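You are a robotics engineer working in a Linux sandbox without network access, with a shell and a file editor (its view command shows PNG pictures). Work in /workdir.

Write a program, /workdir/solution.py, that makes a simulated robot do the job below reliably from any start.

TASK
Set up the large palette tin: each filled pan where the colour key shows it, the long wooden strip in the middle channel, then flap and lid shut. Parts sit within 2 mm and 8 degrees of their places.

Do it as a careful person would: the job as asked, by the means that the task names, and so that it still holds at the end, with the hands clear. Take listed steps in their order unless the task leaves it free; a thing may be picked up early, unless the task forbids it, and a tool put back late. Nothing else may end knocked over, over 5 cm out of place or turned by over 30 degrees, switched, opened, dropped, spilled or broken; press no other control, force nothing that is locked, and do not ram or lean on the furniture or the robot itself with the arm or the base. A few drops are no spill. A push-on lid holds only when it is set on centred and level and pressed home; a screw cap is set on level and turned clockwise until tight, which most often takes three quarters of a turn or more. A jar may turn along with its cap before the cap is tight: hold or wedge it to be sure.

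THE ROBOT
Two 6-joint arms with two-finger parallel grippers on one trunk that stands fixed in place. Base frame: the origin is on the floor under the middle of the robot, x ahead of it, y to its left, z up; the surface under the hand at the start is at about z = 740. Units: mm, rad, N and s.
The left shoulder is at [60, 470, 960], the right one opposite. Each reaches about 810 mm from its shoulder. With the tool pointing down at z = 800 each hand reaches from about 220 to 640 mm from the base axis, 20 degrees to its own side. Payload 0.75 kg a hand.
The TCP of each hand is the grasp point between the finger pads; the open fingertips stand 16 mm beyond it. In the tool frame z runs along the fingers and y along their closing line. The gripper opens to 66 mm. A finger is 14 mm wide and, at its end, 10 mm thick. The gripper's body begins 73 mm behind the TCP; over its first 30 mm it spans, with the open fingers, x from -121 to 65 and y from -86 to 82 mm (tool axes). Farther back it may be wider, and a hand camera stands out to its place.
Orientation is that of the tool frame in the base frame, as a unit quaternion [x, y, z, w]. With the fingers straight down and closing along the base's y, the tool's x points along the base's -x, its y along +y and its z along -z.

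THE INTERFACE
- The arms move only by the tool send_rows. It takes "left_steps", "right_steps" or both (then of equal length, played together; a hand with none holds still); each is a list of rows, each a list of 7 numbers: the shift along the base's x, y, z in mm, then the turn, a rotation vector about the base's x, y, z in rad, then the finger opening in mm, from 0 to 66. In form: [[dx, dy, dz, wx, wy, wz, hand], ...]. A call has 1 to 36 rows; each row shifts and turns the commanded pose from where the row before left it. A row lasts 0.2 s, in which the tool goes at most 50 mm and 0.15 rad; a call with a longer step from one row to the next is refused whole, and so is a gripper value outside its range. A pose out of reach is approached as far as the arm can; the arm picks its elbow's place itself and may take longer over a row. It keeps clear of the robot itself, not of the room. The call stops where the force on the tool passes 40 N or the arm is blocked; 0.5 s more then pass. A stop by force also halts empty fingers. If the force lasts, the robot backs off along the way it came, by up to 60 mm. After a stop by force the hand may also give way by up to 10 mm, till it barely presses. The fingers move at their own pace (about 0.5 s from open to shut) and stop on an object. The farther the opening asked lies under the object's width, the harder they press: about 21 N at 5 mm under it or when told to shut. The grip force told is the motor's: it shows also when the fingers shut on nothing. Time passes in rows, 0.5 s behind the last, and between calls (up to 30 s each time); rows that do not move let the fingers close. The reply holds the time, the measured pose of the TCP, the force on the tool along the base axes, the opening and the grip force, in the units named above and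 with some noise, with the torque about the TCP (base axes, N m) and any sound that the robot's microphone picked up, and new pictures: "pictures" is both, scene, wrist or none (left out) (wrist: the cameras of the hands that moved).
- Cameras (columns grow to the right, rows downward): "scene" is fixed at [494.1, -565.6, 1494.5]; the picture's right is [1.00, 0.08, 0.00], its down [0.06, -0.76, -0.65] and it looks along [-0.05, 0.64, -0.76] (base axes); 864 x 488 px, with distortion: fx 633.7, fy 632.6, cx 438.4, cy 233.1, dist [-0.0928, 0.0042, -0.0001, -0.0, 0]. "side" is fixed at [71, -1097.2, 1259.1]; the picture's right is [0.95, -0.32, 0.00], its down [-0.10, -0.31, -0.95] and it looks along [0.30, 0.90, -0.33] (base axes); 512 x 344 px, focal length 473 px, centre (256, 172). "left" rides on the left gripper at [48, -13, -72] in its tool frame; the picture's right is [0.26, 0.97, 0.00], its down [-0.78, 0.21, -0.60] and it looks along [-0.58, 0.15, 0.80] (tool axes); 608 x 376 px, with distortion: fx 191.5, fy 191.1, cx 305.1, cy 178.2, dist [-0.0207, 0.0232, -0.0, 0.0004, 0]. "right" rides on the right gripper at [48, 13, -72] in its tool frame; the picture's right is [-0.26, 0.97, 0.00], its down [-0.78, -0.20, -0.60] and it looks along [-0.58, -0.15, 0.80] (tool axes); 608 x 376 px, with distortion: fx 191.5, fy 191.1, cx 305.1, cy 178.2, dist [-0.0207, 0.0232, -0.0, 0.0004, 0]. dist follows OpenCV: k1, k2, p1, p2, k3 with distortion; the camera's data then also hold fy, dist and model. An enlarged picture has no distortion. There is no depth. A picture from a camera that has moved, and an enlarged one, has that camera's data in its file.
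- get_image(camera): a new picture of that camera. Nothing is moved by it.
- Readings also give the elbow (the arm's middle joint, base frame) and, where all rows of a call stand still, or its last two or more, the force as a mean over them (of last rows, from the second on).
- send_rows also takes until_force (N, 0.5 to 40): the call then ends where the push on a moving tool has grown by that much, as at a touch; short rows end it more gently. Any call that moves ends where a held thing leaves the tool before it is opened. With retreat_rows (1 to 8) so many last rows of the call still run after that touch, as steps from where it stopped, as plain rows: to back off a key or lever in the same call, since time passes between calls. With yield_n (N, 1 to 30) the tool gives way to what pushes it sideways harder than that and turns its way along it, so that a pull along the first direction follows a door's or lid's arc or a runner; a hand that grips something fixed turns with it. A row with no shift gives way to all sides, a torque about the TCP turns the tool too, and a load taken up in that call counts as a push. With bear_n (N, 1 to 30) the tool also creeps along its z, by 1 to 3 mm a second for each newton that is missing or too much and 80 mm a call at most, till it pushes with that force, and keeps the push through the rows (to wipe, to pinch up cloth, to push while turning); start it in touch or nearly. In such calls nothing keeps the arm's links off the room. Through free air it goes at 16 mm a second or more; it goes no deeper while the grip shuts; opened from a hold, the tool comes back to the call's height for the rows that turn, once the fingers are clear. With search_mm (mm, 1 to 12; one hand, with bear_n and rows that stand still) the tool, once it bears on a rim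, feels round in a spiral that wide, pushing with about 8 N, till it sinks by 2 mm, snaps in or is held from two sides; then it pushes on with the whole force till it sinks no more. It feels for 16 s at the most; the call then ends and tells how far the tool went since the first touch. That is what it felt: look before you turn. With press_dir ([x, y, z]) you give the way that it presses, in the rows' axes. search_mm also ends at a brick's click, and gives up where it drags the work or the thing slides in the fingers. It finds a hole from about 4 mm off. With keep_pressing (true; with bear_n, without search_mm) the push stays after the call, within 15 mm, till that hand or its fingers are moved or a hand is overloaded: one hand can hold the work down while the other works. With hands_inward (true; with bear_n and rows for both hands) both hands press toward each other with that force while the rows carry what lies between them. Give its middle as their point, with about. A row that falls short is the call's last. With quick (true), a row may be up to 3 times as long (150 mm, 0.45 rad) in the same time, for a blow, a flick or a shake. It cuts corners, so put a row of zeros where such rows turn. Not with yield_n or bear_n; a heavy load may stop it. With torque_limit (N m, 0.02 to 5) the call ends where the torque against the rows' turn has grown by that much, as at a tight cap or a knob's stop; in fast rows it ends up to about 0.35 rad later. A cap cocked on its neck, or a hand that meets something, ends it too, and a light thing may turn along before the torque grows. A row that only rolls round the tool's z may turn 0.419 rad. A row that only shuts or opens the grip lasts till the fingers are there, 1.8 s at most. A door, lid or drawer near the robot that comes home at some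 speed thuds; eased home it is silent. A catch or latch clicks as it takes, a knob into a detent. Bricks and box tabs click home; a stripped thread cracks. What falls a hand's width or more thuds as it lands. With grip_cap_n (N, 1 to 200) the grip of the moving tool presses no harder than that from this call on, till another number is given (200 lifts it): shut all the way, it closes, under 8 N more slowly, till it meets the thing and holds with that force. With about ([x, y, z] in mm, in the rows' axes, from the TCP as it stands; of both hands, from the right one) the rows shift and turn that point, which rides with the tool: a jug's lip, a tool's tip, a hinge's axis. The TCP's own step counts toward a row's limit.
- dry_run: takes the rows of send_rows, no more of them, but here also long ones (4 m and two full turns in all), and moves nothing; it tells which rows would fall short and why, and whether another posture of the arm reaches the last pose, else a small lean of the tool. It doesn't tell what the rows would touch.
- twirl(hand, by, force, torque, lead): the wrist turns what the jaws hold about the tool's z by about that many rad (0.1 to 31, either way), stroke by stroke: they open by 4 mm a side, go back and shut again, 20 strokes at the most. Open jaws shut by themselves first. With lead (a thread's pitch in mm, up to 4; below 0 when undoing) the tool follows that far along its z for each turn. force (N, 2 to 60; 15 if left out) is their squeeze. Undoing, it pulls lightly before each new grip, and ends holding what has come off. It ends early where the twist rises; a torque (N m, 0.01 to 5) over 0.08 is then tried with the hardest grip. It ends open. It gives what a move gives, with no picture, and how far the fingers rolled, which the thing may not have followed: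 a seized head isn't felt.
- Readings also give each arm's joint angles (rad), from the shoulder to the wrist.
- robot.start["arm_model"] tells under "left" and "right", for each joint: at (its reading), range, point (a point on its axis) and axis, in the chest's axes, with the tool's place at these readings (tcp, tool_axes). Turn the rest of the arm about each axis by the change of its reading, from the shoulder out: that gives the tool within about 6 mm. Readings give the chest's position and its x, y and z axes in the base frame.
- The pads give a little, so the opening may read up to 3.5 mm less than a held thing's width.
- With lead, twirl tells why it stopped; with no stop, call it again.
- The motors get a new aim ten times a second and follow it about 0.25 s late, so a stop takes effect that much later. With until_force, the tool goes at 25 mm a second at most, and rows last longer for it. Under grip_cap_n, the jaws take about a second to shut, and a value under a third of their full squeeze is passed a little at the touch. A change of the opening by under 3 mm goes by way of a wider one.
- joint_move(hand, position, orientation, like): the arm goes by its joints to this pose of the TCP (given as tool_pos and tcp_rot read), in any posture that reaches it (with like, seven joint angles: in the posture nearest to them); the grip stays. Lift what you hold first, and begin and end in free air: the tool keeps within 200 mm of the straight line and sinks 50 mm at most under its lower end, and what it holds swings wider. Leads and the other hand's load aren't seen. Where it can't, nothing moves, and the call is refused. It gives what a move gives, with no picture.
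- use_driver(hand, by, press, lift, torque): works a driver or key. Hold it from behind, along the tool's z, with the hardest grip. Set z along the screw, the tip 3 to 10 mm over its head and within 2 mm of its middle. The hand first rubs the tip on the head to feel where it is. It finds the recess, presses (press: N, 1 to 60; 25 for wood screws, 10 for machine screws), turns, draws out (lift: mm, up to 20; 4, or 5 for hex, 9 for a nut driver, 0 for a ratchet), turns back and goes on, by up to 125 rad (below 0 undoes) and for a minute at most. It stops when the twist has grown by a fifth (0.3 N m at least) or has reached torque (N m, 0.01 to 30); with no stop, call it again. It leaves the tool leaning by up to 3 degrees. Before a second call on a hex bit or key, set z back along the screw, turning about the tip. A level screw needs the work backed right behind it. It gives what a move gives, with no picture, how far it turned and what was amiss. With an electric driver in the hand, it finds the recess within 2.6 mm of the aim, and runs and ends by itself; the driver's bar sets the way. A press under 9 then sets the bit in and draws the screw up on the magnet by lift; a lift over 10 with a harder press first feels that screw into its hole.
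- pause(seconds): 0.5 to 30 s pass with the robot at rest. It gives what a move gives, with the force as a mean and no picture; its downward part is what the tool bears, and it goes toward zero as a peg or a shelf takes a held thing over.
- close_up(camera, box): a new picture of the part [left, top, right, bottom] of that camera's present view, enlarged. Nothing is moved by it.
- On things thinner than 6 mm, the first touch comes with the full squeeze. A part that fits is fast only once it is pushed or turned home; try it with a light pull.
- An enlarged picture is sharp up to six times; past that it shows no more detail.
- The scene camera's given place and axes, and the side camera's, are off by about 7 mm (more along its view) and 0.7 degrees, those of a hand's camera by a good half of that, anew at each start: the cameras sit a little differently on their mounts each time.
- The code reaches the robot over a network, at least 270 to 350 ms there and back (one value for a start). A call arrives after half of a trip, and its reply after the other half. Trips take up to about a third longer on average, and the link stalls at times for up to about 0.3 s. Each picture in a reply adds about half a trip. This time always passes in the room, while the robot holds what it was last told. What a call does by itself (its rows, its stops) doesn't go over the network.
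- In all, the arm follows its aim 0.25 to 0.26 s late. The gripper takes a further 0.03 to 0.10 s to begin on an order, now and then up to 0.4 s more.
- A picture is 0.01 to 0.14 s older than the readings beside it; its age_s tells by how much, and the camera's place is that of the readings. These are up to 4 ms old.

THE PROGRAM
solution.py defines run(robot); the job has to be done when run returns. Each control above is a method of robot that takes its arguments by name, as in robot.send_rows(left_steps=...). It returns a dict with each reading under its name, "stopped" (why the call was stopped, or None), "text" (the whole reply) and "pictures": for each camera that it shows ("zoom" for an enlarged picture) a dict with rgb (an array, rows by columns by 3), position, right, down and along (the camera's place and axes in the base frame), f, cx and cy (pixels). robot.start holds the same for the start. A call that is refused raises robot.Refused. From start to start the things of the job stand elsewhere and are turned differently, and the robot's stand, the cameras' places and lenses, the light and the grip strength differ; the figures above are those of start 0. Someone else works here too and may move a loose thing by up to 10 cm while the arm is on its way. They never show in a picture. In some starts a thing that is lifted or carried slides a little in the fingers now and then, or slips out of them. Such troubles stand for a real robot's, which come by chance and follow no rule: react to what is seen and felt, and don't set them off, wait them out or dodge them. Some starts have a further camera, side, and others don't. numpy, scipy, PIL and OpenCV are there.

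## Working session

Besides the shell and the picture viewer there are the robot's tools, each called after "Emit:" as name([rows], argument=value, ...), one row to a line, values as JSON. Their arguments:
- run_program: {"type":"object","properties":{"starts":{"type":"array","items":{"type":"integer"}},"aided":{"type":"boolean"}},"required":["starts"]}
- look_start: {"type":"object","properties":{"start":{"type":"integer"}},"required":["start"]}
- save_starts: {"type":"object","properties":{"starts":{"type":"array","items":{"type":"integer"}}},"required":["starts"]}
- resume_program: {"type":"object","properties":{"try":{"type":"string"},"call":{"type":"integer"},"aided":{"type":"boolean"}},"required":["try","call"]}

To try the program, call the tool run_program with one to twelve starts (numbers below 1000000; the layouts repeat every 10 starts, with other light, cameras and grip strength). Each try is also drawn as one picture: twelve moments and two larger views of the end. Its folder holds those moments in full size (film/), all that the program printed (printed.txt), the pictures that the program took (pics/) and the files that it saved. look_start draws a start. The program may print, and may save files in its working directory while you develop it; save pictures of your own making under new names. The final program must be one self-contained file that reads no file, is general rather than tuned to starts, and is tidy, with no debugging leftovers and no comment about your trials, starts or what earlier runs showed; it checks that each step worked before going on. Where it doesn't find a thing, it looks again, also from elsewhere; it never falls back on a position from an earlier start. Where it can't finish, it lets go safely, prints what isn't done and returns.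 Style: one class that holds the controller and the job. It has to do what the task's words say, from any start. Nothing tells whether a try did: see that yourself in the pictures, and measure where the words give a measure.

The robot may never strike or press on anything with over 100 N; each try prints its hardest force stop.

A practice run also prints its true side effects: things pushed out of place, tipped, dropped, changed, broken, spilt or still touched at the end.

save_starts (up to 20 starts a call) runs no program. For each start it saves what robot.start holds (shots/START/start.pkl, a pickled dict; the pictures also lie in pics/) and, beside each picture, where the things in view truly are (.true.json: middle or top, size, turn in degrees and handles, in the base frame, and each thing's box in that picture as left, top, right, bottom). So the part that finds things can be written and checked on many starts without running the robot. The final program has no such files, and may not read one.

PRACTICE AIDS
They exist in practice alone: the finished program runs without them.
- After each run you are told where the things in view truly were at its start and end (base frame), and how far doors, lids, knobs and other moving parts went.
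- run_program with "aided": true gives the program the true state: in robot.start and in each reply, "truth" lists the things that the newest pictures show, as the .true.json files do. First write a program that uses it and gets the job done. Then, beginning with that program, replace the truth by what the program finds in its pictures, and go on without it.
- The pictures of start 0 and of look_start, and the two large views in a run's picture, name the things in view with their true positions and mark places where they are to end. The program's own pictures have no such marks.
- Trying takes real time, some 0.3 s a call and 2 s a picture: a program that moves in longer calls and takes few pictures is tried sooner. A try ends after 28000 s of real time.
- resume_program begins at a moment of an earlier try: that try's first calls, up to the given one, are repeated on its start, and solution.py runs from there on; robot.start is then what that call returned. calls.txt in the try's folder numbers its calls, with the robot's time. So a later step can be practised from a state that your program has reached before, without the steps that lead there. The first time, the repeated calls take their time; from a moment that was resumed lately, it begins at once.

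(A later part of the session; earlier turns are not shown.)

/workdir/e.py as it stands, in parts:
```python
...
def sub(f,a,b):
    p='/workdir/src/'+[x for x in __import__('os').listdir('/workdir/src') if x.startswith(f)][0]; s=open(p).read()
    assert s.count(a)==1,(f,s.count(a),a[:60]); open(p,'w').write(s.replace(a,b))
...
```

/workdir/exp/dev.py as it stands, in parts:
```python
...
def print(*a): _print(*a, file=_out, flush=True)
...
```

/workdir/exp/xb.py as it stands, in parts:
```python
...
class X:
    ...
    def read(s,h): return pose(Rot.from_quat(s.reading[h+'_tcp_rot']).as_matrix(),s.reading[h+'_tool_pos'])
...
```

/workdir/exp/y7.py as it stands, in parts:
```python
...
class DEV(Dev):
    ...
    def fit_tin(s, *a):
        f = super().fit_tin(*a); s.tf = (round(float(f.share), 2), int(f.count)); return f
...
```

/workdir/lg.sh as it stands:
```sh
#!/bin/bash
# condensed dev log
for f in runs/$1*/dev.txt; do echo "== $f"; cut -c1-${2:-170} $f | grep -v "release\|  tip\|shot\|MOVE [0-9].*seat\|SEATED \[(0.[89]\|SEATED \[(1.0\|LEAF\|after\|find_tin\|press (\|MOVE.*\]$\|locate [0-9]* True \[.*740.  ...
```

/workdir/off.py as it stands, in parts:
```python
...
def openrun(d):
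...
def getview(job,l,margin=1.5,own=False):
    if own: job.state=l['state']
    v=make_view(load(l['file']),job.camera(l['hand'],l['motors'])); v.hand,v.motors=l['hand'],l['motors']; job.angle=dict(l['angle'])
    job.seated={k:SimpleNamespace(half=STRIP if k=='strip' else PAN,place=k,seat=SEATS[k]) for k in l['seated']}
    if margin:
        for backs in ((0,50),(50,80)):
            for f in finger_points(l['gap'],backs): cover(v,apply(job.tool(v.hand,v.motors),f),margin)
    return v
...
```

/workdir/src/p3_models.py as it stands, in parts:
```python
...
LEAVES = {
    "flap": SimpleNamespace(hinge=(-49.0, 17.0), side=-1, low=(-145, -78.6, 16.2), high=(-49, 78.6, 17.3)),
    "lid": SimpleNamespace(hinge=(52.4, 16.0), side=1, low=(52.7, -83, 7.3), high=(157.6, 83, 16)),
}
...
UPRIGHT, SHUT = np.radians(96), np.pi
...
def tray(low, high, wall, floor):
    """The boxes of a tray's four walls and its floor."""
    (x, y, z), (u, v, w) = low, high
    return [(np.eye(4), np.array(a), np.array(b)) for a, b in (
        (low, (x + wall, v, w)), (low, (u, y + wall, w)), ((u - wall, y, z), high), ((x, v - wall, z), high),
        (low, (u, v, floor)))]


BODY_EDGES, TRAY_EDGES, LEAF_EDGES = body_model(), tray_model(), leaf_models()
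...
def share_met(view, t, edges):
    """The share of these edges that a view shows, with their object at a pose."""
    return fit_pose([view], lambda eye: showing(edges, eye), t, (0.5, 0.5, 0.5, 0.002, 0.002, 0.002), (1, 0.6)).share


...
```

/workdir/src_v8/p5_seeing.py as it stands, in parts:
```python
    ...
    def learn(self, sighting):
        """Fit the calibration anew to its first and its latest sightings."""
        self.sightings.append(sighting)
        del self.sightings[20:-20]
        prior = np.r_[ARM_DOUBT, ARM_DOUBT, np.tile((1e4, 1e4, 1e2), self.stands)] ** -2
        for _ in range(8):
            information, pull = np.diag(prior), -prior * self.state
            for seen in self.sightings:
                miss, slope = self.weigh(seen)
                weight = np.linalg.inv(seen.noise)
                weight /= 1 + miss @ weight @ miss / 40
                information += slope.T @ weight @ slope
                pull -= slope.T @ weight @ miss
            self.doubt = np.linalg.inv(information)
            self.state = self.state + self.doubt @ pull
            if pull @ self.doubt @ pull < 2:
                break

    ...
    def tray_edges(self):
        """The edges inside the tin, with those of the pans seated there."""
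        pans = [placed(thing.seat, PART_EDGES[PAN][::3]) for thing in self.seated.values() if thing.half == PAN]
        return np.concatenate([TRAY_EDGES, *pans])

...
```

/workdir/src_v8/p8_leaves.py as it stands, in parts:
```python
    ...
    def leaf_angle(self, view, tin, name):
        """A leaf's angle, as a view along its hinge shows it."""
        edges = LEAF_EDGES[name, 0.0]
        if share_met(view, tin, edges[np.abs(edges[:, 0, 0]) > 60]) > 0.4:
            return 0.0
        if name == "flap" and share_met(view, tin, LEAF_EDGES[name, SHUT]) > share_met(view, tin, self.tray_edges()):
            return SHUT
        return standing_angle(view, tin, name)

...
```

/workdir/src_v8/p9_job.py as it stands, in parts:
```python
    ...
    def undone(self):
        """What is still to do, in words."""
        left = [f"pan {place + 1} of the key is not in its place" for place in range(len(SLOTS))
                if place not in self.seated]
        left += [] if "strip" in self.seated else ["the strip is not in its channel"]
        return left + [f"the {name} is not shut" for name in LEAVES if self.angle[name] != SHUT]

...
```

```bash
cd /workdir; cat src/p4_motion.py
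```

```text
def camera_pose(picture):
    """The camera's pose as the readings give it."""
    u, _, v = np.linalg.svd(np.array([picture["right"], picture["down"], picture["along"]], float).T)
    return pose(u @ v, picture["position"])


class PaletteJob:
    """Fills the palette tin and shuts it. Poses are true ones: readings corrected by the calibration."""

    def __init__(self, robot):
        self.robot = robot
        self.reading = robot.start
        chest = np.array(robot.start["chest position"], float)
        self.shoulder = {hand: chest + robot.start["arm_model"][hand]["point"][1] for hand in HANDS}
        self.aim = {hand: self.read_pose(hand) for hand in HANDS}
        self.gap = {hand: OPEN for hand in HANDS}
        # How far each joint's command leads it while it moves backward and forward.
        self.lag = {hand: np.array([JOINT_SAG - JOINT_BAND, JOINT_SAG + JOINT_BAND]) for hand in HANDS}
        self.lens = {hand: robot.start["pictures"][hand] for hand in HANDS}
        self.nominal_mount = {hand: inverse(self.aim[hand]) @ camera_pose(self.lens[hand]) for hand in HANDS}
        # Calibration: joint offsets and camera mount of each arm, then x, y and yaw of each stand of the tin.
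        self.state = np.zeros(24)
        self.doubt = np.diag(np.r_[ARM_DOUBT, ARM_DOUBT] ** 2)
        self.sightings = []
        self.card_foot = NEAREST_CARD
        self.angle = {name: 0.0 for name in LEAVES}
        self.key = {}
        self.ground = np.full(GROUND.shape, np.nan)
        self.bare = np.zeros(GROUND.shape[:2], bool)
        self.loose = []
        self.seated = {}
        self.held = {hand: None for hand in HANDS}
        self.attempts = Counter()
        self.clicked = False

    # ---- Where things are -------------------------------------------------------------------------

    def read_pose(self, hand):
        return pose(Rotation.from_quat(self.reading[hand + "_tcp_rot"]).as_matrix(), self.reading[hand + "_tool_pos"])

    def motors(self, hand):
        return joints_for(self.shoulder[hand], self.read_pose(hand))

    @staticmethod
    def part(hand):
        """Where an arm's numbers lie in the calibration."""
        return np.arange(12) + 12 * HANDS.index(hand)

    def tool(self, hand, motors=None, state=None):
        state = self.state if state is None else state
        motors = self.motors(hand) if motors is None else motors
        return forward(self.shoulder[hand], motors + state[self.part(hand)[:6]])

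    def motors_for(self, hand, t):
        return joints_for(self.shoulder[hand], t) - self.state[self.part(hand)[:6]]

    def mount(self, hand, state=None):
        numbers = (self.state if state is None else state)[self.part(hand)[6:]]
        return self.nominal_mount[hand] @ pose(rot(numbers[3:]), numbers[:3])

    def camera(self, hand, motors=None, state=None):
        return self.tool(hand, motors, state) @ self.mount(hand, state)

    @property
    def stands(self):
        """In how many places the tin has been seen to stand."""
        return (len(self.state) - 24) // 3

    def tin(self, state=None, stand=-1):
        x, y, yaw = (self.state if state is None else state)[24:].reshape(-1, 3)[stand]
        return flat_pose(x, y, TABLE, yaw)

    def leaf_box(self, name, angle=None):
        """A leaf's box in the tin's frame."""
        leaf = LEAVES[name]
        return swing(name, self.angle[name] if angle is None else angle), np.array(leaf.low), np.array(leaf.high)

    def tin_boxes(self):
        """The tin's walls, its leaves and the parts seated in it, in its frame."""
        lid = [(swing("lid", self.angle["lid"]), low, high) for _, low, high in LID_TRAY]
        seated = [part_box(SEATS[place], thing.half) for place, thing in self.seated.items()]
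        return TIN_WALLS + [self.leaf_box("flap")] + lid + seated

    def obstacles(self, without=None):
        boxes = moved(self.tin(), self.tin_boxes() + [TIN_RIBS]) if self.stands else []
        return boxes + [part_box(thing.pose, thing.half) for thing in self.loose if thing is not without]

    def in_tin(self, t, margin=0):
        """Whether a pose lies over the tin's tray or its open lid."""
        x, y, _ = apply(inverse(self.tin()), t[:3, 3])
        return abs(y) < 83 + margin and -52 - margin < x < 158 + margin

    def nearest(self, point):
        """The hand that is best placed to reach a point."""
        return min(HANDS, key=lambda hand: np.linalg.norm(point - self.shoulder[hand]) + 40 * self.parked(hand))

    def parked(self, hand):
        return np.linalg.norm(self.tool(hand)[:3, 3] - PARKED[hand][:3, 3]) < 40

    def bearing(self, hand, point):
        """The heading from a hand's shoulder to a point."""
        return np.arctan2(*(point - self.shoulder[hand])[1::-1])

    # ---- What the arms can do ---------------------------------------------------------------------

    def reachable(self, hand, t):
        return in_range(self.motors_for(hand, t))

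    def room_clear(self, t, gap, lowest=BODY_HEIGHT):
        """Whether a hand at this pose keeps off the table, the robot's deck and the standing colour key."""
        body = apply(t, BODY)
        x, _, z = np.vstack([body, apply(t, finger_points(gap, (0, 60)).reshape(-1, 3))]).T
        return (body[:, 2].min() > TABLE + lowest
                and not np.any((x < DECK[0]) & (z < DECK[1]))
                and np.all(x < self.card_foot + CARD_LEAN * (z - TABLE) - 8))

    @staticmethod
    def things_clear(t, gap, boxes, margin, load=None):
        """Whether the hand, and the part that it holds, keep a margin from these boxes."""
        moving = finger_boxes(t, gap) + ([part_box(t @ load.hold, load.half)] if load else [])
        return not boxes or (separation(moving, boxes) >= margin and body_clear(t, boxes, margin))

    def line(self, hand, start, end, step=28.0):
        """Poses from start to end: the wrist goes straight, and the TCP's height changes evenly."""
        shoulder = self.shoulder[hand]
        a, b = joints_for(shoulder, start), joints_for(shoulder, end)
        wrists = [t[:3, 3] - HAND * t[:3, 2] for t in (start, end)]

        def at(u):
            t = forward(shoulder, a + u * (b - a))
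            t[:3, 3] = (1 - u) * wrists[0] + u * wrists[1] + HAND * t[:3, 2]
            t[2, 3] = (1 - u) * start[2, 3] + u * end[2, 3]
            return t

        probes = [at(u) for u in np.linspace(0, 1, 7)]
        steps = np.array([difference(q, p) for p, q in zip(probes, probes[1:])])
        count = 6 * max(np.linalg.norm(steps[:, :3], axis=1).max() / step,
                        np.linalg.norm(steps[:, 3:], axis=1).max() / 0.135)
        count = max(1, int(np.ceil(count)))
        return [at(u) for u in np.arange(1, count + 1) / count]

    def route(self, hand, end):
        """Poses that take the hand up, across and down to a pose; None if no way is found."""
        start, load, boxes = self.tool(hand), self.held[hand], self.obstacles()
        gap = max(self.gap[hand], self.reading[hand + "_finger_gap"])
        if np.abs(difference(end, start) * (1, 1, 0, 80, 80, 80)).max() < 8:
            return self.line(hand, start, end, 12) if self.reachable(hand, end) else None

        def raised(t, z):
            return shifted(t, (0, 0, max(0.0, z - t[2, 3])))

        def drawn_in(t, amount):
            toward = unit((np.array([330.0, self.shoulder[hand][1] * 0.4, t[2, 3]]) - t[:3, 3]) + 1e-6)
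            return shifted(t, amount * toward)

        for height, inward in ((0, 0), (12, 0), (6, 40), (12, 90), (45, 0), (45, 90), (90, 0), (90, 90), (140, 150)):
            a, b = raised(start, CROSSING + height), raised(end, CROSSING + height)
            stops = [a, drawn_in(a, inward), drawn_in(b, inward), b] if inward else [a, b]
            across = [t for p, q in zip(stops, stops[1:]) for t in self.line(hand, p, q, 20)]
            if all(self.reachable(hand, t) for t in across + [end]) and all(
                    self.room_clear(t, gap) and self.things_clear(t, gap, boxes, 18, load) for t in across[:-1]):
                stops = [start] + stops + [end]
                return [t for p, q in zip(stops, stops[1:]) if np.abs(difference(q, p)).max() > 1e-3
                        for t in self.line(hand, p, q, 28 if np.hypot(*(q - p)[:2, 3]) > 1 else 14)]
        return None

    # ---- Moving -----------------------------------------------------------------------------------

    def anchor(self, hand, t):
        """Set the commanded pose outright, so that later rows start from a known pose."""
        self.reading = self.robot.joint_move(hand=hand, position=t[:3, 3].tolist(),
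                                             orientation=Rotation.from_matrix(t[:3, :3]).as_quat().tolist())
        self.aim[hand] = t

    def command(self, hand, aims, gaps=(), **options):
        """Play these commanded joint angles (and gaps), a row each. Returns whether the call ran to its end."""
        rows = []
        for index, aim in enumerate(aims):
            self.gap[hand] = gaps[index] if index < len(gaps) else self.gap[hand]
            t = forward(self.shoulder[hand], aim)
            step = difference(t, self.aim[hand])
            count = int(max(np.linalg.norm(step[:3]) / 49, np.linalg.norm(step[3:]) / 0.148)) + 1
            rows += [[*(step / count), float(self.gap[hand])]] * count
            self.aim[hand] = t
        for first in range(0, len(rows), 36):
            self.reading = self.robot.send_rows(**{hand + "_steps": rows[first:first + 36]}, **options)
            self.clicked = self.clicked or "click" in self.reading["text"]
            if self.reading["stopped"] or "out of reach" in self.reading["text"]:
                self.aim[hand] = self.read_pose(hand)
                self.reading = self.robot.send_rows(**{hand + "_steps": [[0, 0, 12, 0, 0, 0, self.gap[hand]]] * 3})
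                self.anchor(hand, self.read_pose(hand))
                return False
        return True

    def commanded(self, hand):
        return joints_for(self.shoulder[hand], self.aim[hand])

    def follow(self, hand, path, rest=1, gaps=()):
        """Take the joints along a path, each commanded ahead by its friction and sag."""
        previous = self.motors(hand)
        lead = self.commanded(hand) - previous
        backward, ahead = self.lag[hand]
        aims, way = [], np.zeros(6)
        for q in path:
            moving = np.abs(q - previous) > 5e-4
            way = np.where(moving, q - previous, way)
            wanted = np.where(moving, np.where(q > previous, ahead, backward), lead)
            if not aims and np.abs(wanted - lead).max() > 0.012:
                aims.append(previous + lead + 0.75 * (wanted - lead))
            lead, previous = wanted, q
            aims.append(q + lead)
        done = self.command(hand, aims + aims[-1:] * rest, [self.gap[hand]] * (len(aims) - len(path)) + list(gaps))
        if done and len(path) > 2:
            lead, last = self.commanded(hand) - self.motors(hand), path[-1] - path[-3]
            for side, sign in enumerate((-1, 1)):
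                clear = (sign * last > 0.008) & (np.abs(lead - self.lag[hand][side]) < 0.02)
                self.lag[hand][side] += 0.2 * clear * (lead - self.lag[hand][side])
        return done

    def go(self, hand, end, step=28.0, rest=1):
        """Move straight to a pose."""
        return self.follow(hand, [self.motors_for(hand, t) for t in self.line(hand, self.tool(hand), end, step)], rest)

    def travel(self, hand, end):
        """Move to a pose round what is in the way."""
        other = HANDS[1 - HANDS.index(hand)]
        if not self.parked(other):
            self.park(other)
        path = self.route(hand, end)
        return path is not None and self.follow(hand, [self.motors_for(hand, t) for t in path], rest=2)

    def park(self, hand):
        path = self.route(hand, PARKED[hand])
        if path is None or not self.follow(hand, [self.motors_for(hand, t) for t in path]):
            raise RuntimeError(f"the {hand} hand found no clear way back")

    def set_gap(self, hand, gap, **options):
        self.gap[hand] = gap
        self.command(hand, [self.commanded(hand)] * 2, **options)
        return self.reading[hand + "_finger_gap"]

    def settle(self, hand, target, points, tolerance, tries=14):
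        """Bring points of the tool to where the target pose has them, within (level, height) tolerances.

        The joints stick and slip, so the same short approach from above is repeated until one ends well.
        """
        goal = self.motors_for(hand, target)
        downward = goal - self.motors_for(hand, shifted(target, (0, 0, 5)))
        run = RUN_UP * np.r_[1, 1, 1, np.where(downward[3:] < 0, -1, 1)]
        backward, ahead = self.lag[hand]
        coming, going = np.where(run > 0, ahead, backward), np.where(run > 0, backward, ahead)
        for attempt in range(tries):
            start = goal - run + going
            if not self.command(hand, [start, start] + [goal - u * run + coming for u in (0.7, 0.42, 0.18, 0, 0, 0)]):
                return False
            miss = np.atleast_2d(apply(self.tool(hand), points) - apply(target, points))
            ease = 1 + max(0, attempt - 5) / 6
            if np.all(np.c_[np.hypot(*miss.T[:2]), np.abs(miss[:, 2])] < ease * np.array(tolerance)):
                return True
            coming = coming + (goal - self.motors(hand)) / (attempt + 1.6)
        return False

    def sink(self, hand, point, depth):
        """After settle, lower a point of the tool a short way, moving as few joints as can be."""
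        t, origins, axes = arm_frames(self.shoulder[hand], self.motors(hand) + self.state[self.part(hand)[:6]])
        used = [1, 3, 4, 5]
        jacobian = np.c_[np.cross(axes, apply(t, point) - origins), 25 * axes][used].T
        change = np.zeros(6)
        change[used] = np.linalg.lstsq(jacobian, (0, 0, -depth, 0, 0, 0), rcond=None)[0]
        start, count = self.commanded(hand), max(2, round(depth / 2.5))
        return self.command(hand, [start + change * min(1, k / count) for k in range(1, count + 3)])
```

```bash
cd /workdir; ./lg.sh 036 170 | head -75; cat src/p7_handling.py
```

```text
== runs/036_start131/dev.txt
[7s #4]   NEW STAND [441.2 -42.1  -3.6] 0
[111s #50] SURVEY 12 [5, 0, 12, 6, 9, 7, 'strip', 8, 3, 10, 4, 11] foot 614.0 dt [1, 3, 1, 4, 7, 4, False, 2, 4, 4, 5, 5]
[232s #103]   hold [ 0.3  0.1 -3.5] [ 0.4 -0.6 -0.3]
[323s #143]   refit None [(1.0, 328)]
[323s #143]   pick failed 41.9
[332s #147]   locate 7 False False [(0.23, 61)]
[381s #166] SURVEY 8 [6, 'strip', 8, 7, 3, 4, 10, 11] foot 614.0 dt [3, False, 2, 4, 4, 4, 3, 4]
[455s #199]   hold [ 0.9  0.2 -2. ] [ 0.  -1.1 -0.1]
[506s #221]   hold [ 0.6  0.4 -0. ] [ 1.4 -4.  -0.2]
[532s #233]   locate 10 True [-0.4 -2.8  2.7] [-18.3   0.6  -1.6] [(0.98, 321)]
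[532s #233] DRAG 10 [467.2 -48.8 745. ] ('right', 1, 0.25) c 0.2 [1.5 9.8 0. ]
[578s #252]   NEW STAND [444.3 -42.2  -2.1] [1.3 2.6]
[578s #253]   hold [-0.8  1.2  0.1] [10.5  4.5  2. ]
[587s #258]   hold [ 0.7 -0.8 -0.9] [-8.4 -4.4 -1.8]
[842s #369]   see_leaf flap 85 (0.97, 284)
[900s #394] SURVEY 4 [13, 2, 1, 'strip'] foot 614.0 dt [3, 6, 1, False]
[1075s #458]   see_leaf flap 0 (0.97, 280)
[1225s #525] MOVE strip [492.   66.3 740. ] left w 15.0 lean -20 x 35 gap 27.0 c 1.9 seat
[1233s #527]   refit [ 0.5  0.2 -0.1] [(0.74, 118)]
  !! call 531 send_rows stopped in row 9 (left hand): the held thing left the tool; the commanded pose is now the measured one time: 1241.8 | left_tool_pos: [446.3, 79.8,
[1244s #533]   pick failed 7.7
[1244s #533]   PUT ASIDE False
[1258s #539]   locate strip True [490.6  68.  740. ] [(0.92, 404)]
[1258s #539] MOVE strip [490.6  68.  740. ] left w 15.0 lean -14 x 37 gap 27.0 c 2.0 seat
[1268s #541]   refit [ 0.6  0.4 -0.1] [(0.74, 117)]
[1349s #576]   locate strip True [-0.5  2.6  2.6] [ 2.1 -1.3  0.2] [(0.91, 354)]
[1349s #576] DRAG strip [443.4 -39.7 744.9] ('right', 2, 0.12) c 0.1 [ 0.1 -9.3  0. ]
[1401s #596]   two_views 2 6 (0.65, 229)
[1401s #596] ALL_SIT True
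[1442s #611]   see_leaf flap 84 (0.97, 279)
  ~ call 619 ['heard: thud']
[1472s #622]   see_leaf flap 180 (0.97, 280)
[1507s #637]   see_leaf lid 92 (1.0, 118)
[1516s #641]   NEW STAND [444.2 -43.3  -4.1] [-0.3 -1.3]
  ~ call 645 ['heard: click']
The tin is filled and shut.
[1560s #659] DONE
== runs/036_start132/dev.txt
[8s #4]   NEW STAND [ 401.7 -171.2   -1.5] 0
[117s #50] SURVEY 15 [8, 1, 2, 12, 'strip', 5, 7, 9, 11, 0, 6, 10, 13, 3, 4] foot 614.0 dt [15, 7, 5, 4, False, 3, 19, 13, 7, 4, 4, 6, 3, 2, 3]
[192s #85]   tin not seen (0.71, 89)
[208s #95]   tin not seen (0.72, 87)
[229s #105]   pick failed 30.7
[618s #287]   refit [3.3 2.2 0.4] [(1.0, 164)]
[637s #296]   hold [-0.1 -0.2 -2.8] [-0.3  0.4  0.1]
[760s #355] DRAG 6 [578.5   4.9 740. ] ('left', 15, 0.68) c 2.4 [-46.  46.   0.]
[772s #358]   refit [ 4.7  1.1 -0.6] [(0.99, 85)]
[894s #408] MOVE strip [489.6 -46.8 740. ] right w 15.0 lean -7 x 29 gap 27.0 c 1.3 seat
[903s #410]   refit [ 1.3  1.4 -0. ] [(0.74, 114)]
  !! call 418 send_rows stopped in row 14 (right hand): the held thing left the tool; the commanded pose is now the measured one time: 922.3 | left_tool_pos: [313.6, 353.
[925s #420]   travel failed [ 419.4 -138.2  787.7]
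[925s #420]   PUT ASIDE False
[937s #426]   locate strip False False [(0.31, 89)]
[952s #432]   locate strip False False [(0.25, 72)]
[1002s #451] SURVEY 1 ['strip'] foot 614.0 dt [False]
[1002s #451] MOVE strip [474.2 -55.9 740. ] right w 15.0 lean -14 x 27 gap 27.0 c 1.4 seat
[1015s #454]   refit [ 3.8  0.1 -0.1] [(0.74, 114)]
[1034s #463]   hold [ 0.2  3.7 -0.6] [-3.2 -0.  -0.7]
[1055s #474]   locate strip True [ 0.3 -3.8  2.5] [-1.9 -2.4  0.5] [(0.96, 374)]
[1055s #474] DRAG strip [ 420.2 -172.5  744.8] ('right', 0, 0) c 0.0 [-1.2 10.2  0. ]
[1074s #481]   NEW STAND [ 421.9 -165.6    0.7] [2.1 3.1]
[1095s #491] ALL_SIT True
[1130s #504]   NEW STAND [ 422.1 -163.8   -0.9] [0.1 1.5]
[1130s #504]   see_leaf flap 85 (0.96, 275)
  ~ call 509 ['heard: thud']
[1153s #514]   NEW STAND [ 421.4 -157.    -0.7] [0.  7.1]
[1153s #514]   see_leaf flap 180 (0.96, 283)
[1184s #527]   see_leaf lid 97 (1.0, 122)
  ~ call 534 ['heard: click']
The tin is filled and shut.
[1224s #545] DONE
== runs/036_start136/dev.txt
[8s #4]   NEW STAND [439.8  52.2  -5.1] 0
[119s #51] SURVEY 14 [6, 9, 0, 13, 2, 12, 1, 5, 'strip', 4, 8, 3, 7, 11] foot 626.0 dt [6, 6, 4, 7, 5, 2, 5, 1, False, 5, 9, 12, 9, 4]

    # ---- Picking up and putting down --------------------------------------------------------------

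    def lower(self, hand, end, height, tolerance):
        """Lower the fingertips to a pose from a hover this high over it. Returns whether the arm went freely."""
        return (self.settle(hand, shifted(end, (0, 0, height)), FINGERTIP, (tolerance, 2.0))
                and self.sink(hand, FINGERTIP, self.too_high(hand, end)))

    def reach_down(self, hand, end, height, tolerance):
        """Lower the fingertips all the way to a pose. Returns whether nothing held them up."""
        free = self.lower(hand, end, height, tolerance)
        if free and 1 < self.too_high(hand, end) < 4:
            free = self.sink(hand, FINGERTIP, self.too_high(hand, end))
        return free and self.too_high(hand, end) < 1.8

    def too_high(self, hand, end):
        return (apply(self.tool(hand), FINGERTIP) - apply(end, FINGERTIP))[2]

    def rise(self, hand, gap=None):
        """Go straight up, slowly at first; once the fingers are clear they may open to a gap."""
        t = self.tool(hand)
        heights = np.r_[3, 7, 12, np.linspace(18, over(t)[2, 3] - t[2, 3], 3)]
        gaps = [self.gap[hand]] * 4 + [gap or self.gap[hand]] * 2
        return self.follow(hand, [self.motors_for(hand, shifted(t, (0, 0, z))) for z in heights], 2, gaps)

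    def refit(self, hand, thing, at):
        """The pose of a part that should lie near a pose, from a close picture; None if it isn't there."""
        view = self.view_of(hand, square(shifted(at, (0, 0, 6)), thing.half[0] + 14, thing.half[1] + 14))
        tilt, boxes = 0.004 if on_table(at) else 0.02, self.obstacles(without=thing)
        fit = best_fit((fit_part([view], thing, shifted(at, (x, y, 0)), (6, 6, 0.1, tilt, tilt, 0.15),
                                 (4, 2.5, 1.2), boxes) for x, y in product((0, -4, 4), repeat=2)), at)
        fit = fit_part([view], thing, fit.pose, (2, 2, 0.3, tilt, tilt, 0.05), (1.2, 0.6, 0.6), boxes)
        return fit.pose if fit.count >= 30 and resembles(view, fit, thing) else None

    def holding(self, hand):
        return abs(self.reading[hand + "_finger_gap"] - (self.held[hand].width - 1.5)) < 3.5

    def pick(self, thing, move):
        """Lift a part. Returns whether the hand holds it."""
        hand, hold = move.hand, move.way.hold
        self.gap[hand] = move.gap
        source = self.refit(hand, thing, move.source) if self.travel(hand, over(move.source @ inverse(hold))) else None
        if source is None:
            return False
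        thing.pose, t = source, source @ inverse(hold)
        if self.strain(hand, t, move.gap, self.obstacles(without=thing), -1.5) == np.inf:
            return False
        if not self.reach_down(hand, t, 13, (move.gap - move.way.width) / 7):
            self.rise(hand)
            return False
        thing.hold, thing.width = inverse(self.tool(hand)) @ source, move.way.width
        thing.hold[1, 3] = hold[1, 3]
        self.set_gap(hand, move.way.width - 7)
        self.held[hand] = thing
        self.forget(thing)
        return self.rise(hand) and self.holding(hand)

    def forget(self, thing):
        self.loose = [other for other in self.loose if other is not thing]
        self.seated.pop(thing.place, None)

    def check_hold(self, hand):
        """Measure how the hand holds its part."""
        thing, tool = self.held[hand], self.tool(hand)
        top = tool @ thing.hold @ pose(position=(0, 0, PART_HEIGHT))
        view = self.view_of(hand, square(top, thing.half[0] + 8, thing.half[1] + 8), margin=0)
        fit = (fit_held_pan if thing.half == PAN else fit_held_strip)(view, tool, thing)
        if fit.share > 0.55:
            thing.hold = inverse(tool) @ fit.pose

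    def tin_near(self, hand, place):
        """The tin's pose, from a close picture round a place in it; None if it doesn't show there."""
        thing = self.held[hand]
        view = self.view_of(hand, square(shifted(self.seat(place), (0, 0, 12)), 65, 55 + 0.6 * thing.half[1]))
        cover(view, corners(part_box(self.tool(hand) @ thing.hold, thing.half)), 1.5)
        return self.see_tin(view)

    def let_go(self, hand, opening):
        """Open the fingers by so much more than the part's width, and go up."""
        thing, self.held[hand] = self.held[hand], None
        thing.pose = self.tool(hand) @ thing.hold
        self.set_gap(hand, thing.width + opening)
        self.rise(hand, 50)

    def put_down(self, hand, spot):
        """Leave the held part on the table, if it can be brought there."""
        thing = self.held[hand]
        if self.travel(hand, over(spot @ inverse(thing.hold))) and self.holding(hand):
            self.check_hold(hand)
            if self.lower(hand, shifted(spot, (0, 0, 1)) @ inverse(thing.hold), 8, 3) and self.holding(hand):
                self.let_go(hand, 10)

    def put_aside(self, hand):
        """Leave the held part wherever there is room, or note where it has left the hand."""
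        thing, boxes = self.held[hand], self.obstacles()
        spots = (end for spot in self.free_spots(thing) for end in both_ways(spot)
                 if self.strain(hand, end @ inverse(thing.hold), thing.width + 10, boxes, 3) < 4)
        for spot in chain(islice(spots, 0, 60, 15), [thing.pose]) if self.holding(hand) else ():
            self.put_down(hand, spot)
            if self.held[hand] is None or not self.holding(hand):
                break
        if self.held[hand] is not None:
            self.let_go(hand, 10)

    def put_in(self, hand, local):
        """Let the held part down at a pose in the tin's frame, once pictures show that it hovers right over it."""
        def aim(height):
            return shifted(tin @ local, (0, 0, height)) @ inverse(thing.hold)

        def miss():
            return np.abs(apply(self.tool(hand) @ thing.hold, ends) - apply(tin @ local, ends))[:, :2].max()

        def drop():
            return self.release_height(thing, local, self.tin_boxes() + [TIN_RIBS]) + SPARE

        thing, tin, blind = self.held[hand], self.tin(), False
        ends, tolerance = [(0, s * thing.half[1], 0) for s in (-1, 1)], 1.2 if thing.half == PAN else 0.7
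        for attempt in range(9):
            close, hover = attempt > 0 and miss() < 7, max(14, drop() + 3)
            if not self.reachable(hand, aim(hover)):
                return
            there = (self.settle(hand, aim(hover), apply(thing.hold, ends), (0.7 * tolerance, 2.0)) if close
                     else self.travel(hand, aim(hover + 10)))
            if not (there and self.holding(hand)):
                return
            seen = self.tin_near(hand, thing.place)
            if seen is None and not blind:
                close, point = False, self.seat(thing.place)[:3, 3]
                blind = self.look_from(hand, point, 150, yaw_of(self.tool(hand) @ pose(ry(np.pi))), 0.3)
                seen = self.tin_near(hand, thing.place)
                if seen is None:
                    self.find_tin(hand)
                    seen, blind = self.tin(), False
            tin = tin if seen is None else seen
            self.check_hold(hand)
            if close and miss() < tolerance * (0.9 + attempt / 10):
                height = drop()
                if self.sink(hand, thing.hold[:3, 3], max(0, self.too_high(hand, aim(height)))) and self.holding(hand):
                    self.let_go(hand, 5 if height > 5 else 8)
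                return

    def transfer(self, thing, move):
        """Pick a part up and put it where the move says, or else aside."""
        local = inverse(self.tin()) @ move.target
        if self.pick(thing, move):
            if move.seating:
                self.put_in(move.hand, local)
            else:
                self.put_down(move.hand, move.target)
        if self.held[move.hand] is not None:
            self.put_aside(move.hand)

    def press(self, touch, depth=PRESS):
        """Press shut fingertips down and draw them along, as a touch says. A stretched arm is sent deeper."""
        hand = touch.hand
        depth *= max(1.0, np.hypot(*(touch.first[:3, 3] - self.shoulder[hand])[:2]) / 500) ** 2
        first, last = shifted(touch.first, -depth * UP), shifted(touch.last, -depth * UP)
        self.gap[hand] = 0
        if self.travel(hand, over(touch.first)):
            if self.lower(hand, first, depth + 6, 2):
                step = max(1.5, np.linalg.norm((last - first)[:3, 3]) / 12)
                self.follow(hand, [self.motors_for(hand, t) for t in self.line(hand, first, last, step)], 2)
            self.rise(hand, 50)

    def drag(self, thing, move):
        """Draw a part along under the fingertips."""
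        if on_table(thing.pose):
            self.gap[move.hand] = 0
            seen = self.refit(move.hand, thing, thing.pose) if self.travel(move.hand, over(move.first)) else None
            if seen is None:
                return
            shift, thing.pose = (seen - thing.pose)[:3, 3], seen
            move.first, move.last = shifted(move.first, shift), shifted(move.last, shift)
        self.press(move)
        thing.pose = move.last @ inverse(move.first) @ thing.pose
```

```bash
cd /workdir; python3 - <<'EOF'
exec(open('/workdir/e.py').read())
sub('p8','''        edges = LEAF_EDGES[name, 0.0]
        if share_met(view, tin, edges[np.abs(edges[:, 0, 0]) > 60]) > 0.4:
            return 0.0
        if name == "flap" and share_met(view, tin, LEAF_EDGES[name, SHUT]) > share_met(view, tin, self.tray_edges()):
            return SHUT
''','''        met, edges = partial(share_met, view, tin), LEAF_EDGES[name, 0.0]
        if met(edges[np.abs(edges[:, 0, 0]) > 60]) > 0.4:
            return 0.0
        if name == "flap" and met(LEAF_EDGES[name, SHUT]) > met(self.tray_edges()) + 0.42:
            return SHUT
''')
sub('p8','''"""A leaf's angle, as a view along its hinge shows it."""''','''"""A leaf's angle, as a view along its hinge shows it. A shut flap shows its outline and hides the tray."""''')
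sub('p8','for _ in range(8):\n            if abs(self.angle','for _ in range(10):\n            if abs(self.angle')
sub('p9','''        return left + [f"the {name} is not shut" for name in LEAVES if self.angle[name] != SHUT]''','''        left += [] if self.angle["flap"] == SHUT else ["the flap is not shut"]
        return left + ([] if self.angle["lid"] == SHUT and self.clicked else ["the lid is not shut"])''')
EOF
sed -n 1,40p src/p1_geom.py; cat src/p6_plan.py
```

```text
from collections import Counter
from functools import cache
from itertools import chain, islice, product
from types import SimpleNamespace

import cv2
import numpy as np
from scipy.optimize import linear_sum_assignment
from scipy.spatial.transform import Rotation

HANDS = ("left", "right")
UP = np.array([0.0, 0.0, 1.0])

# Arm: elbow seen from the shoulder at zero angles, forearm, wrist to TCP (mm).
UPPER_ARM, FOREARM, HAND = (59.55, 300.0), 300.0, 199.8
JOINT_MIN = np.array([-3.0, -1.75, 0.55, -2.9, 0.25, -2.95])
JOINT_MAX = np.array([3.0, 1.195, 2.9, 2.9, 2.1, 2.95])
# The joints' sag under gravity, half their dead bands, and the run-up that frees them from sticking (rad).
JOINT_SAG = np.array([0, -24, -9, 0, -1, 0]) * 1e-3
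JOINT_BAND = np.array([5.5, 15.5, 5, 2.5, 2, 4]) * 1e-3
RUN_UP = np.array([12, 22, 18, 20, 24, 20]) * 1e-3
# Doubt in an arm's joint zeros (rad) and in its camera's place (mm) and turn (rad) before calibration.
ARM_DOUBT = np.array([0.04, 0.008, 0.012, 0.05, 0.05, 0.05, 5, 5, 8, 0.008, 0.008, 0.008])
OPEN = 66.0

# The room: table height, the corner (x, z) of the robot's deck, and the standing colour key, which leans back.
TABLE, DECK = 740.0, (186.0, 850.0)
NEAREST_CARD, CARD_LEAN = 600.0, 0.55
# The TCP's heights for hovering over a part and for crossing the table.
HOVER, CROSSING = TABLE + 46, TABLE + 72
# The usual and the least height of the gripper's body over the table.
BODY_HEIGHT, LOW_BODY = 42.0, 20.0
# How far down a part's sides the pads reach when it is to go into the tin, and when it is just moved.
SHALLOW, DEEP = 5.3, 7.5
# How far past a part's top the fingertips are sent, so that the arm's give presses on it with a few newtons.
PRESS = 4.0
# The height that the fingers keep in reserve as they let a part go in the tin, lest they drag it along.
SPARE = 2.4



    # ---- Planning ---------------------------------------------------------------------------------

    def seat(self, place):
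        """The pose of a part in its place."""
        return self.tin() @ SEATS[place]

    def strain(self, hand, t, gap, boxes, margin):
        """How awkward it is for a hand to come down to a pose from above; infinite if it can't."""
        q = self.motors_for(hand, t)
        if not (in_range(q) and self.reachable(hand, shifted(t, (0, 0, CROSSING - t[2, 3])))
                and self.room_clear(t, gap, LOW_BODY)
                and all(self.things_clear(shifted(t, (0, 0, z)), gap, boxes, margin) for z in (0, 14, 30))):
            return np.inf
        return awkwardness(q) + 3 * (not self.room_clear(t, gap))

    def release_height(self, load, at, boxes):
        """How near to its seat a part can be brought before the fingers would meet the tin or what is in it."""
        t = at @ inverse(load.hold)
        return next((z for z in np.arange(0.6, 14, 0.6)
                     if self.things_clear(shifted(t, (0, 0, z)), load.width + 5, boxes, 0.8)), 14.0)

    def picks(self, thing, at, final, boxes):
        """The ways in which either hand can lift a part from a pose, the plainest first."""
        if separation([room_over(at, thing.half, 8)], boxes) < -1.5:
            return
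        for way, hand, source in product(grips(thing.half, final), HANDS, both_ways(at)):
            name = (thing.place, hand, way.width, way.lean)
            if self.attempts[name] >= 3:
                continue
            for gap, margin, extra in ((way.width + 12, 2, 0), (way.width + 6, 0.8, 1.5)):
                cost = self.strain(hand, source @ inverse(way.hold), gap, boxes, margin)
                if cost < np.inf:
                    yield SimpleNamespace(hand=hand, way=way, source=source, gap=gap, name=name,
                                          cost=way.cost + cost + extra + self.attempts[name])
                    break

    def best_move(self, picks, target, boxes, seating):
        """The plainest of these picks that can put the part down at the target, or None."""
        best, (opening, margin) = None, (5, 0.5) if seating else (12, 4)
        for pick in picks:
            if best is not None and pick.way.cost + 0.1 * seating > best.cost:
                break
            for end in both_ways(target):
                t = end @ inverse(pick.way.hold)
                if not self.reachable(pick.hand, t):
                    continue
                drop = self.release_height(pick.way, end, boxes) if seating else 0
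                cost = pick.cost + drop / 6 + self.strain(pick.hand, shifted(t, (0, 0, drop)),
                                                          pick.way.width + opening, boxes, margin)
                tin_in_view = abs(apply(inverse(self.tin()) @ t, (35, 0, 0))[1]) < 83
                cost += 1.2 * (seating and not tin_in_view)
                if cost < (np.inf if best is None else best.cost):
                    best = SimpleNamespace(**{**vars(pick), "cost": cost}, target=end, seating=seating,
                                           action=self.transfer)
        return best

    def seating_move(self, thing, at=None):
        """How a part can go straight into its place, from where it lies or from a pose, with the flap open."""
        angle, self.angle["flap"] = self.angle["flap"], 0.0
        boxes = self.obstacles(without=thing)
        self.angle["flap"] = angle
        picks = self.picks(thing, thing.pose if at is None else at, True, boxes)
        return self.best_move(picks, self.seat(thing.place), boxes, True)

    def room_round(self, points):
        """How far the bare table reaches round these points."""
        room = GROUND_CELL * cv2.distanceTransform(self.bare.astype(np.uint8), cv2.DIST_L2, 3)
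        return sample(room, (np.atleast_2d(points)[None, :, :2] - GROUND[0, 0, :2]) / GROUND_CELL)[0]

    def free_spots(self, thing):
        """Poses on the bare table, clear of the open tin and the other parts, that a part may be left at."""
        tin, points = self.tin(), GROUND[::4, ::4].reshape(-1, 3)
        boxes = [part_box(other.pose, other.half) for other in self.loose if other is not thing]
        boxes.append((tin, np.array([-150, -90, 0]), np.array([160, 90, PART_HEIGHT])))
        room = self.room_round(points)
        reach = np.max([np.linalg.norm(points - shoulder, axis=1) for shoulder in self.shoulder.values()], axis=0)
        detour = np.linalg.norm(points - tin[:3, 3], axis=1) + np.linalg.norm(points - thing.pose[:3, 3], axis=1)
        for index in np.argsort(reach + 0.3 * detour - 2 * np.minimum(room, 36)):
            for yaw in np.radians((0, 90, 45, 135, 22, 68, 112, 158)) if room[index] > 20 else ():
                t = flat_pose(*points[index], yaw_of(tin) + yaw)
                if (separation([part_box(t, thing.half)], boxes) > 14
                        and self.room_round(apply(t, RIMS[thing.half])).min() > 11):
                    yield t

    def relay_move(self, thing):
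        """How a part can be moved to a spot from where it can go into its place, or else nearer to one."""
        boxes = self.obstacles(without=thing)
        picks, moves = list(islice(self.picks(thing, thing.pose, False, boxes), 30)), []
        for index, spot in enumerate(islice(self.free_spots(thing), 500) if picks else ()):
            move = self.best_move(picks, spot, boxes, False)
            if move is not None:
                onward = self.seating_move(thing, spot)
                move.cost += 20 + index / 100 if onward is None else onward.cost
                moves.append(move)
                if sum(move.cost < 20 for move in moves) >= 8 or len(moves) > 40:
                    break
        return min(moves, key=lambda move: move.cost, default=None)

    def touch(self, point, shift, turn, boxes):
        """The plainest way to set shut fingertips on a point and to shift and turn it, or None.

        They keep their hold on it only while they lean by less than half a right angle.
        """
        best, motion = None, pose(rz(turn), point + shift) @ pose(position=-point)
        for lean, heading, hand in product((0, 0.12, -0.12, 0.25, -0.25, 0.4, 0.55, 0.68, 0.73), range(16), HANDS):
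            if best is not None and 4 * lean ** 2 > best.cost:
                break
            axes, name = tool_axes(yaw_of(self.tin()) + heading * np.pi / 8, lean), (hand, heading, lean)
            first = pose(axes, point - axes @ (FINGERTIP + (np.sign(lean) * PAD_HALF_WIDTH, 0, 0)))
            cost = 4 * lean ** 2 + 0.2 * self.attempts[name] + self.strain(hand, first, 0, boxes, 0.5)
            if cost < (np.inf if best is None else best.cost) and self.strain(hand, motion @ first, 0, boxes, -4) < 9:
                best = SimpleNamespace(hand=hand, first=first, last=motion @ first, cost=cost, name=name,
                                       action=self.drag)
        return best

    def dragging(self, thing, shift, turn=0.0):
        """How a part can be drawn along under the fingertips: by its middle, or by an end if that is hard to reach."""
        boxes, highest = self.obstacles(without=thing), corners(part_box(thing.pose, thing.half))[:, 2].max()
        points = apply(thing.pose, [(share * thing.half[0], 0, PART_HEIGHT) for share in (0, 0.5, -0.5)])
        points[:, 2] = (points[:, 2] + highest) / 2
        moves = [self.touch(points[0], shift, turn, boxes)]
        if on_table(thing.pose) and (moves[0] is None or moves[0].cost > 4):
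            moves += [self.touch(point, shift, turn, boxes) for point in points[1:]]
        return min(filter(None, moves), key=lambda move: move.cost, default=None)

    def homing_move(self, thing, within=8):
        """How a part that lies in the tin this near to its place can be drawn off the ribs into it."""
        off = self.off_seat(thing)
        if not self.in_tin(thing.pose) or np.hypot(*off[:2, 3]) > within:
            return None
        way = self.tin()[:3, :3] @ np.r_[off[:2, 2] * thing.half - off[:2, 3], 0]
        return self.dragging(thing, unit(way) * min(np.linalg.norm(way) + 4, 24), -1.3 * yaw_of(off))

    def freeing_move(self, thing):
        """How a part that no hand can pick up can be drawn to where one can."""
        if not on_table(thing.pose):
            return self.homing_move(thing, np.inf)
        boxes, options = self.obstacles(without=thing), []
        if next(self.picks(thing, thing.pose, False, boxes), None) is not None:
            return None
        least = min(3, separation([part_box(thing.pose, thing.half)], boxes))
        for length, angle in product((30, 45, 65, 90), np.arange(16) * np.pi / 8):
            way = rz(angle)[:, 0]
            swept = [part_box(shifted(thing.pose, u * length * way), thing.half) for u in np.linspace(0.2, 1, 5)]
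            if separation(swept, boxes) >= least and self.room_round(swept[-1][0][:3, 3] + 10 * way)[0] > 8:
                costs = [pick.cost for pick in islice(self.picks(thing, swept[-1][0], False, boxes), 4)]
                options += [(min(costs) + length / 30, length * way)] if costs else []
        moves = (self.dragging(thing, shift) for _, shift in sorted(options, key=lambda option: option[0]))
        return next(filter(None, moves), None)

    def righting_move(self, thing):
        """How a tumbled part can be tilted so far that it falls a quarter turn toward upright as it is let go.

        If it can't from where it lies, it is brought within easier reach.
        """
        tumble = max(TUMBLES[thing.half], key=lambda t: t[2, :3] @ thing.pose[2, :3])
        *half, middle = np.abs(tumble[:3, :3]).round() @ (*thing.half, PART_HEIGHT / 2)
        top = shifted(thing.pose @ inverse(tumble), (0, 0, 2 * middle - PART_HEIGHT))
        boxes, spots = self.obstacles(without=thing), list(islice(self.free_spots(thing), 0, 160, 3))
        picks = list(self.picks(SimpleNamespace(half=tuple(half), place=thing.place), top, False, boxes))
        turn = np.array([1.35, 0, 0]) if tumble[2, 2] < -0.5 else 0.85 * np.cross(tumble[:3, 2], UP)
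        for share, drop in ((1, 0), (0.88, 22), (0, 0))[::1 + (thing.half == PAN)]:
            tilted, moves = shifted(lying(thing.half, rot(share * turn) @ tumble[:3, :3]), drop * UP), []
            for pick, spot in product(picks, chain(*map(both_ways, spots))):
                way = SimpleNamespace(**{**vars(pick.way), "hold": pick.way.hold @ inverse(pick.source) @ thing.pose})
                cost = pick.cost + self.strain(pick.hand, spot @ tilted @ inverse(way.hold), way.width + 12, boxes, 4)
                if cost < np.inf:
                    moves.append(SimpleNamespace(**{**vars(pick), "way": way, "source": thing.pose, "cost": cost},
                                                 target=spot @ tilted, seating=False, action=self.transfer))
            if moves:
                return min(moves, key=lambda move: move.cost)
        return None
```

```bash
cd /workdir; sed -i 's/^from functools import cache$/from functools import cache, partial/' src/p1_geom.py; ./build.sh && python3 lint.py; cat > t81.py <<'EOF'
from off import *
job,L=openrun('036_start139')
i=[k for k,l in enumerate(L) if l['n']==586][0]; job.state=L[i+1]['state']; v=getview(job,L[i],3)
tin=job.fit_tin(v,job.tin(),np.array((4,4,.8,.004,.004,.04)),28,.155).pose
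print(np.degrees(job.leaf_angle(v,tin,'flap')))
EOF
python3 t81.py; rm -rf src_v9; cp -r src src_v9; ./build.sh exp/y7.py
```

```text
2281 solution.py
unused in edge_places {'rating'}
field warm 158
field lit 158
85.0
2418 solution.py
```

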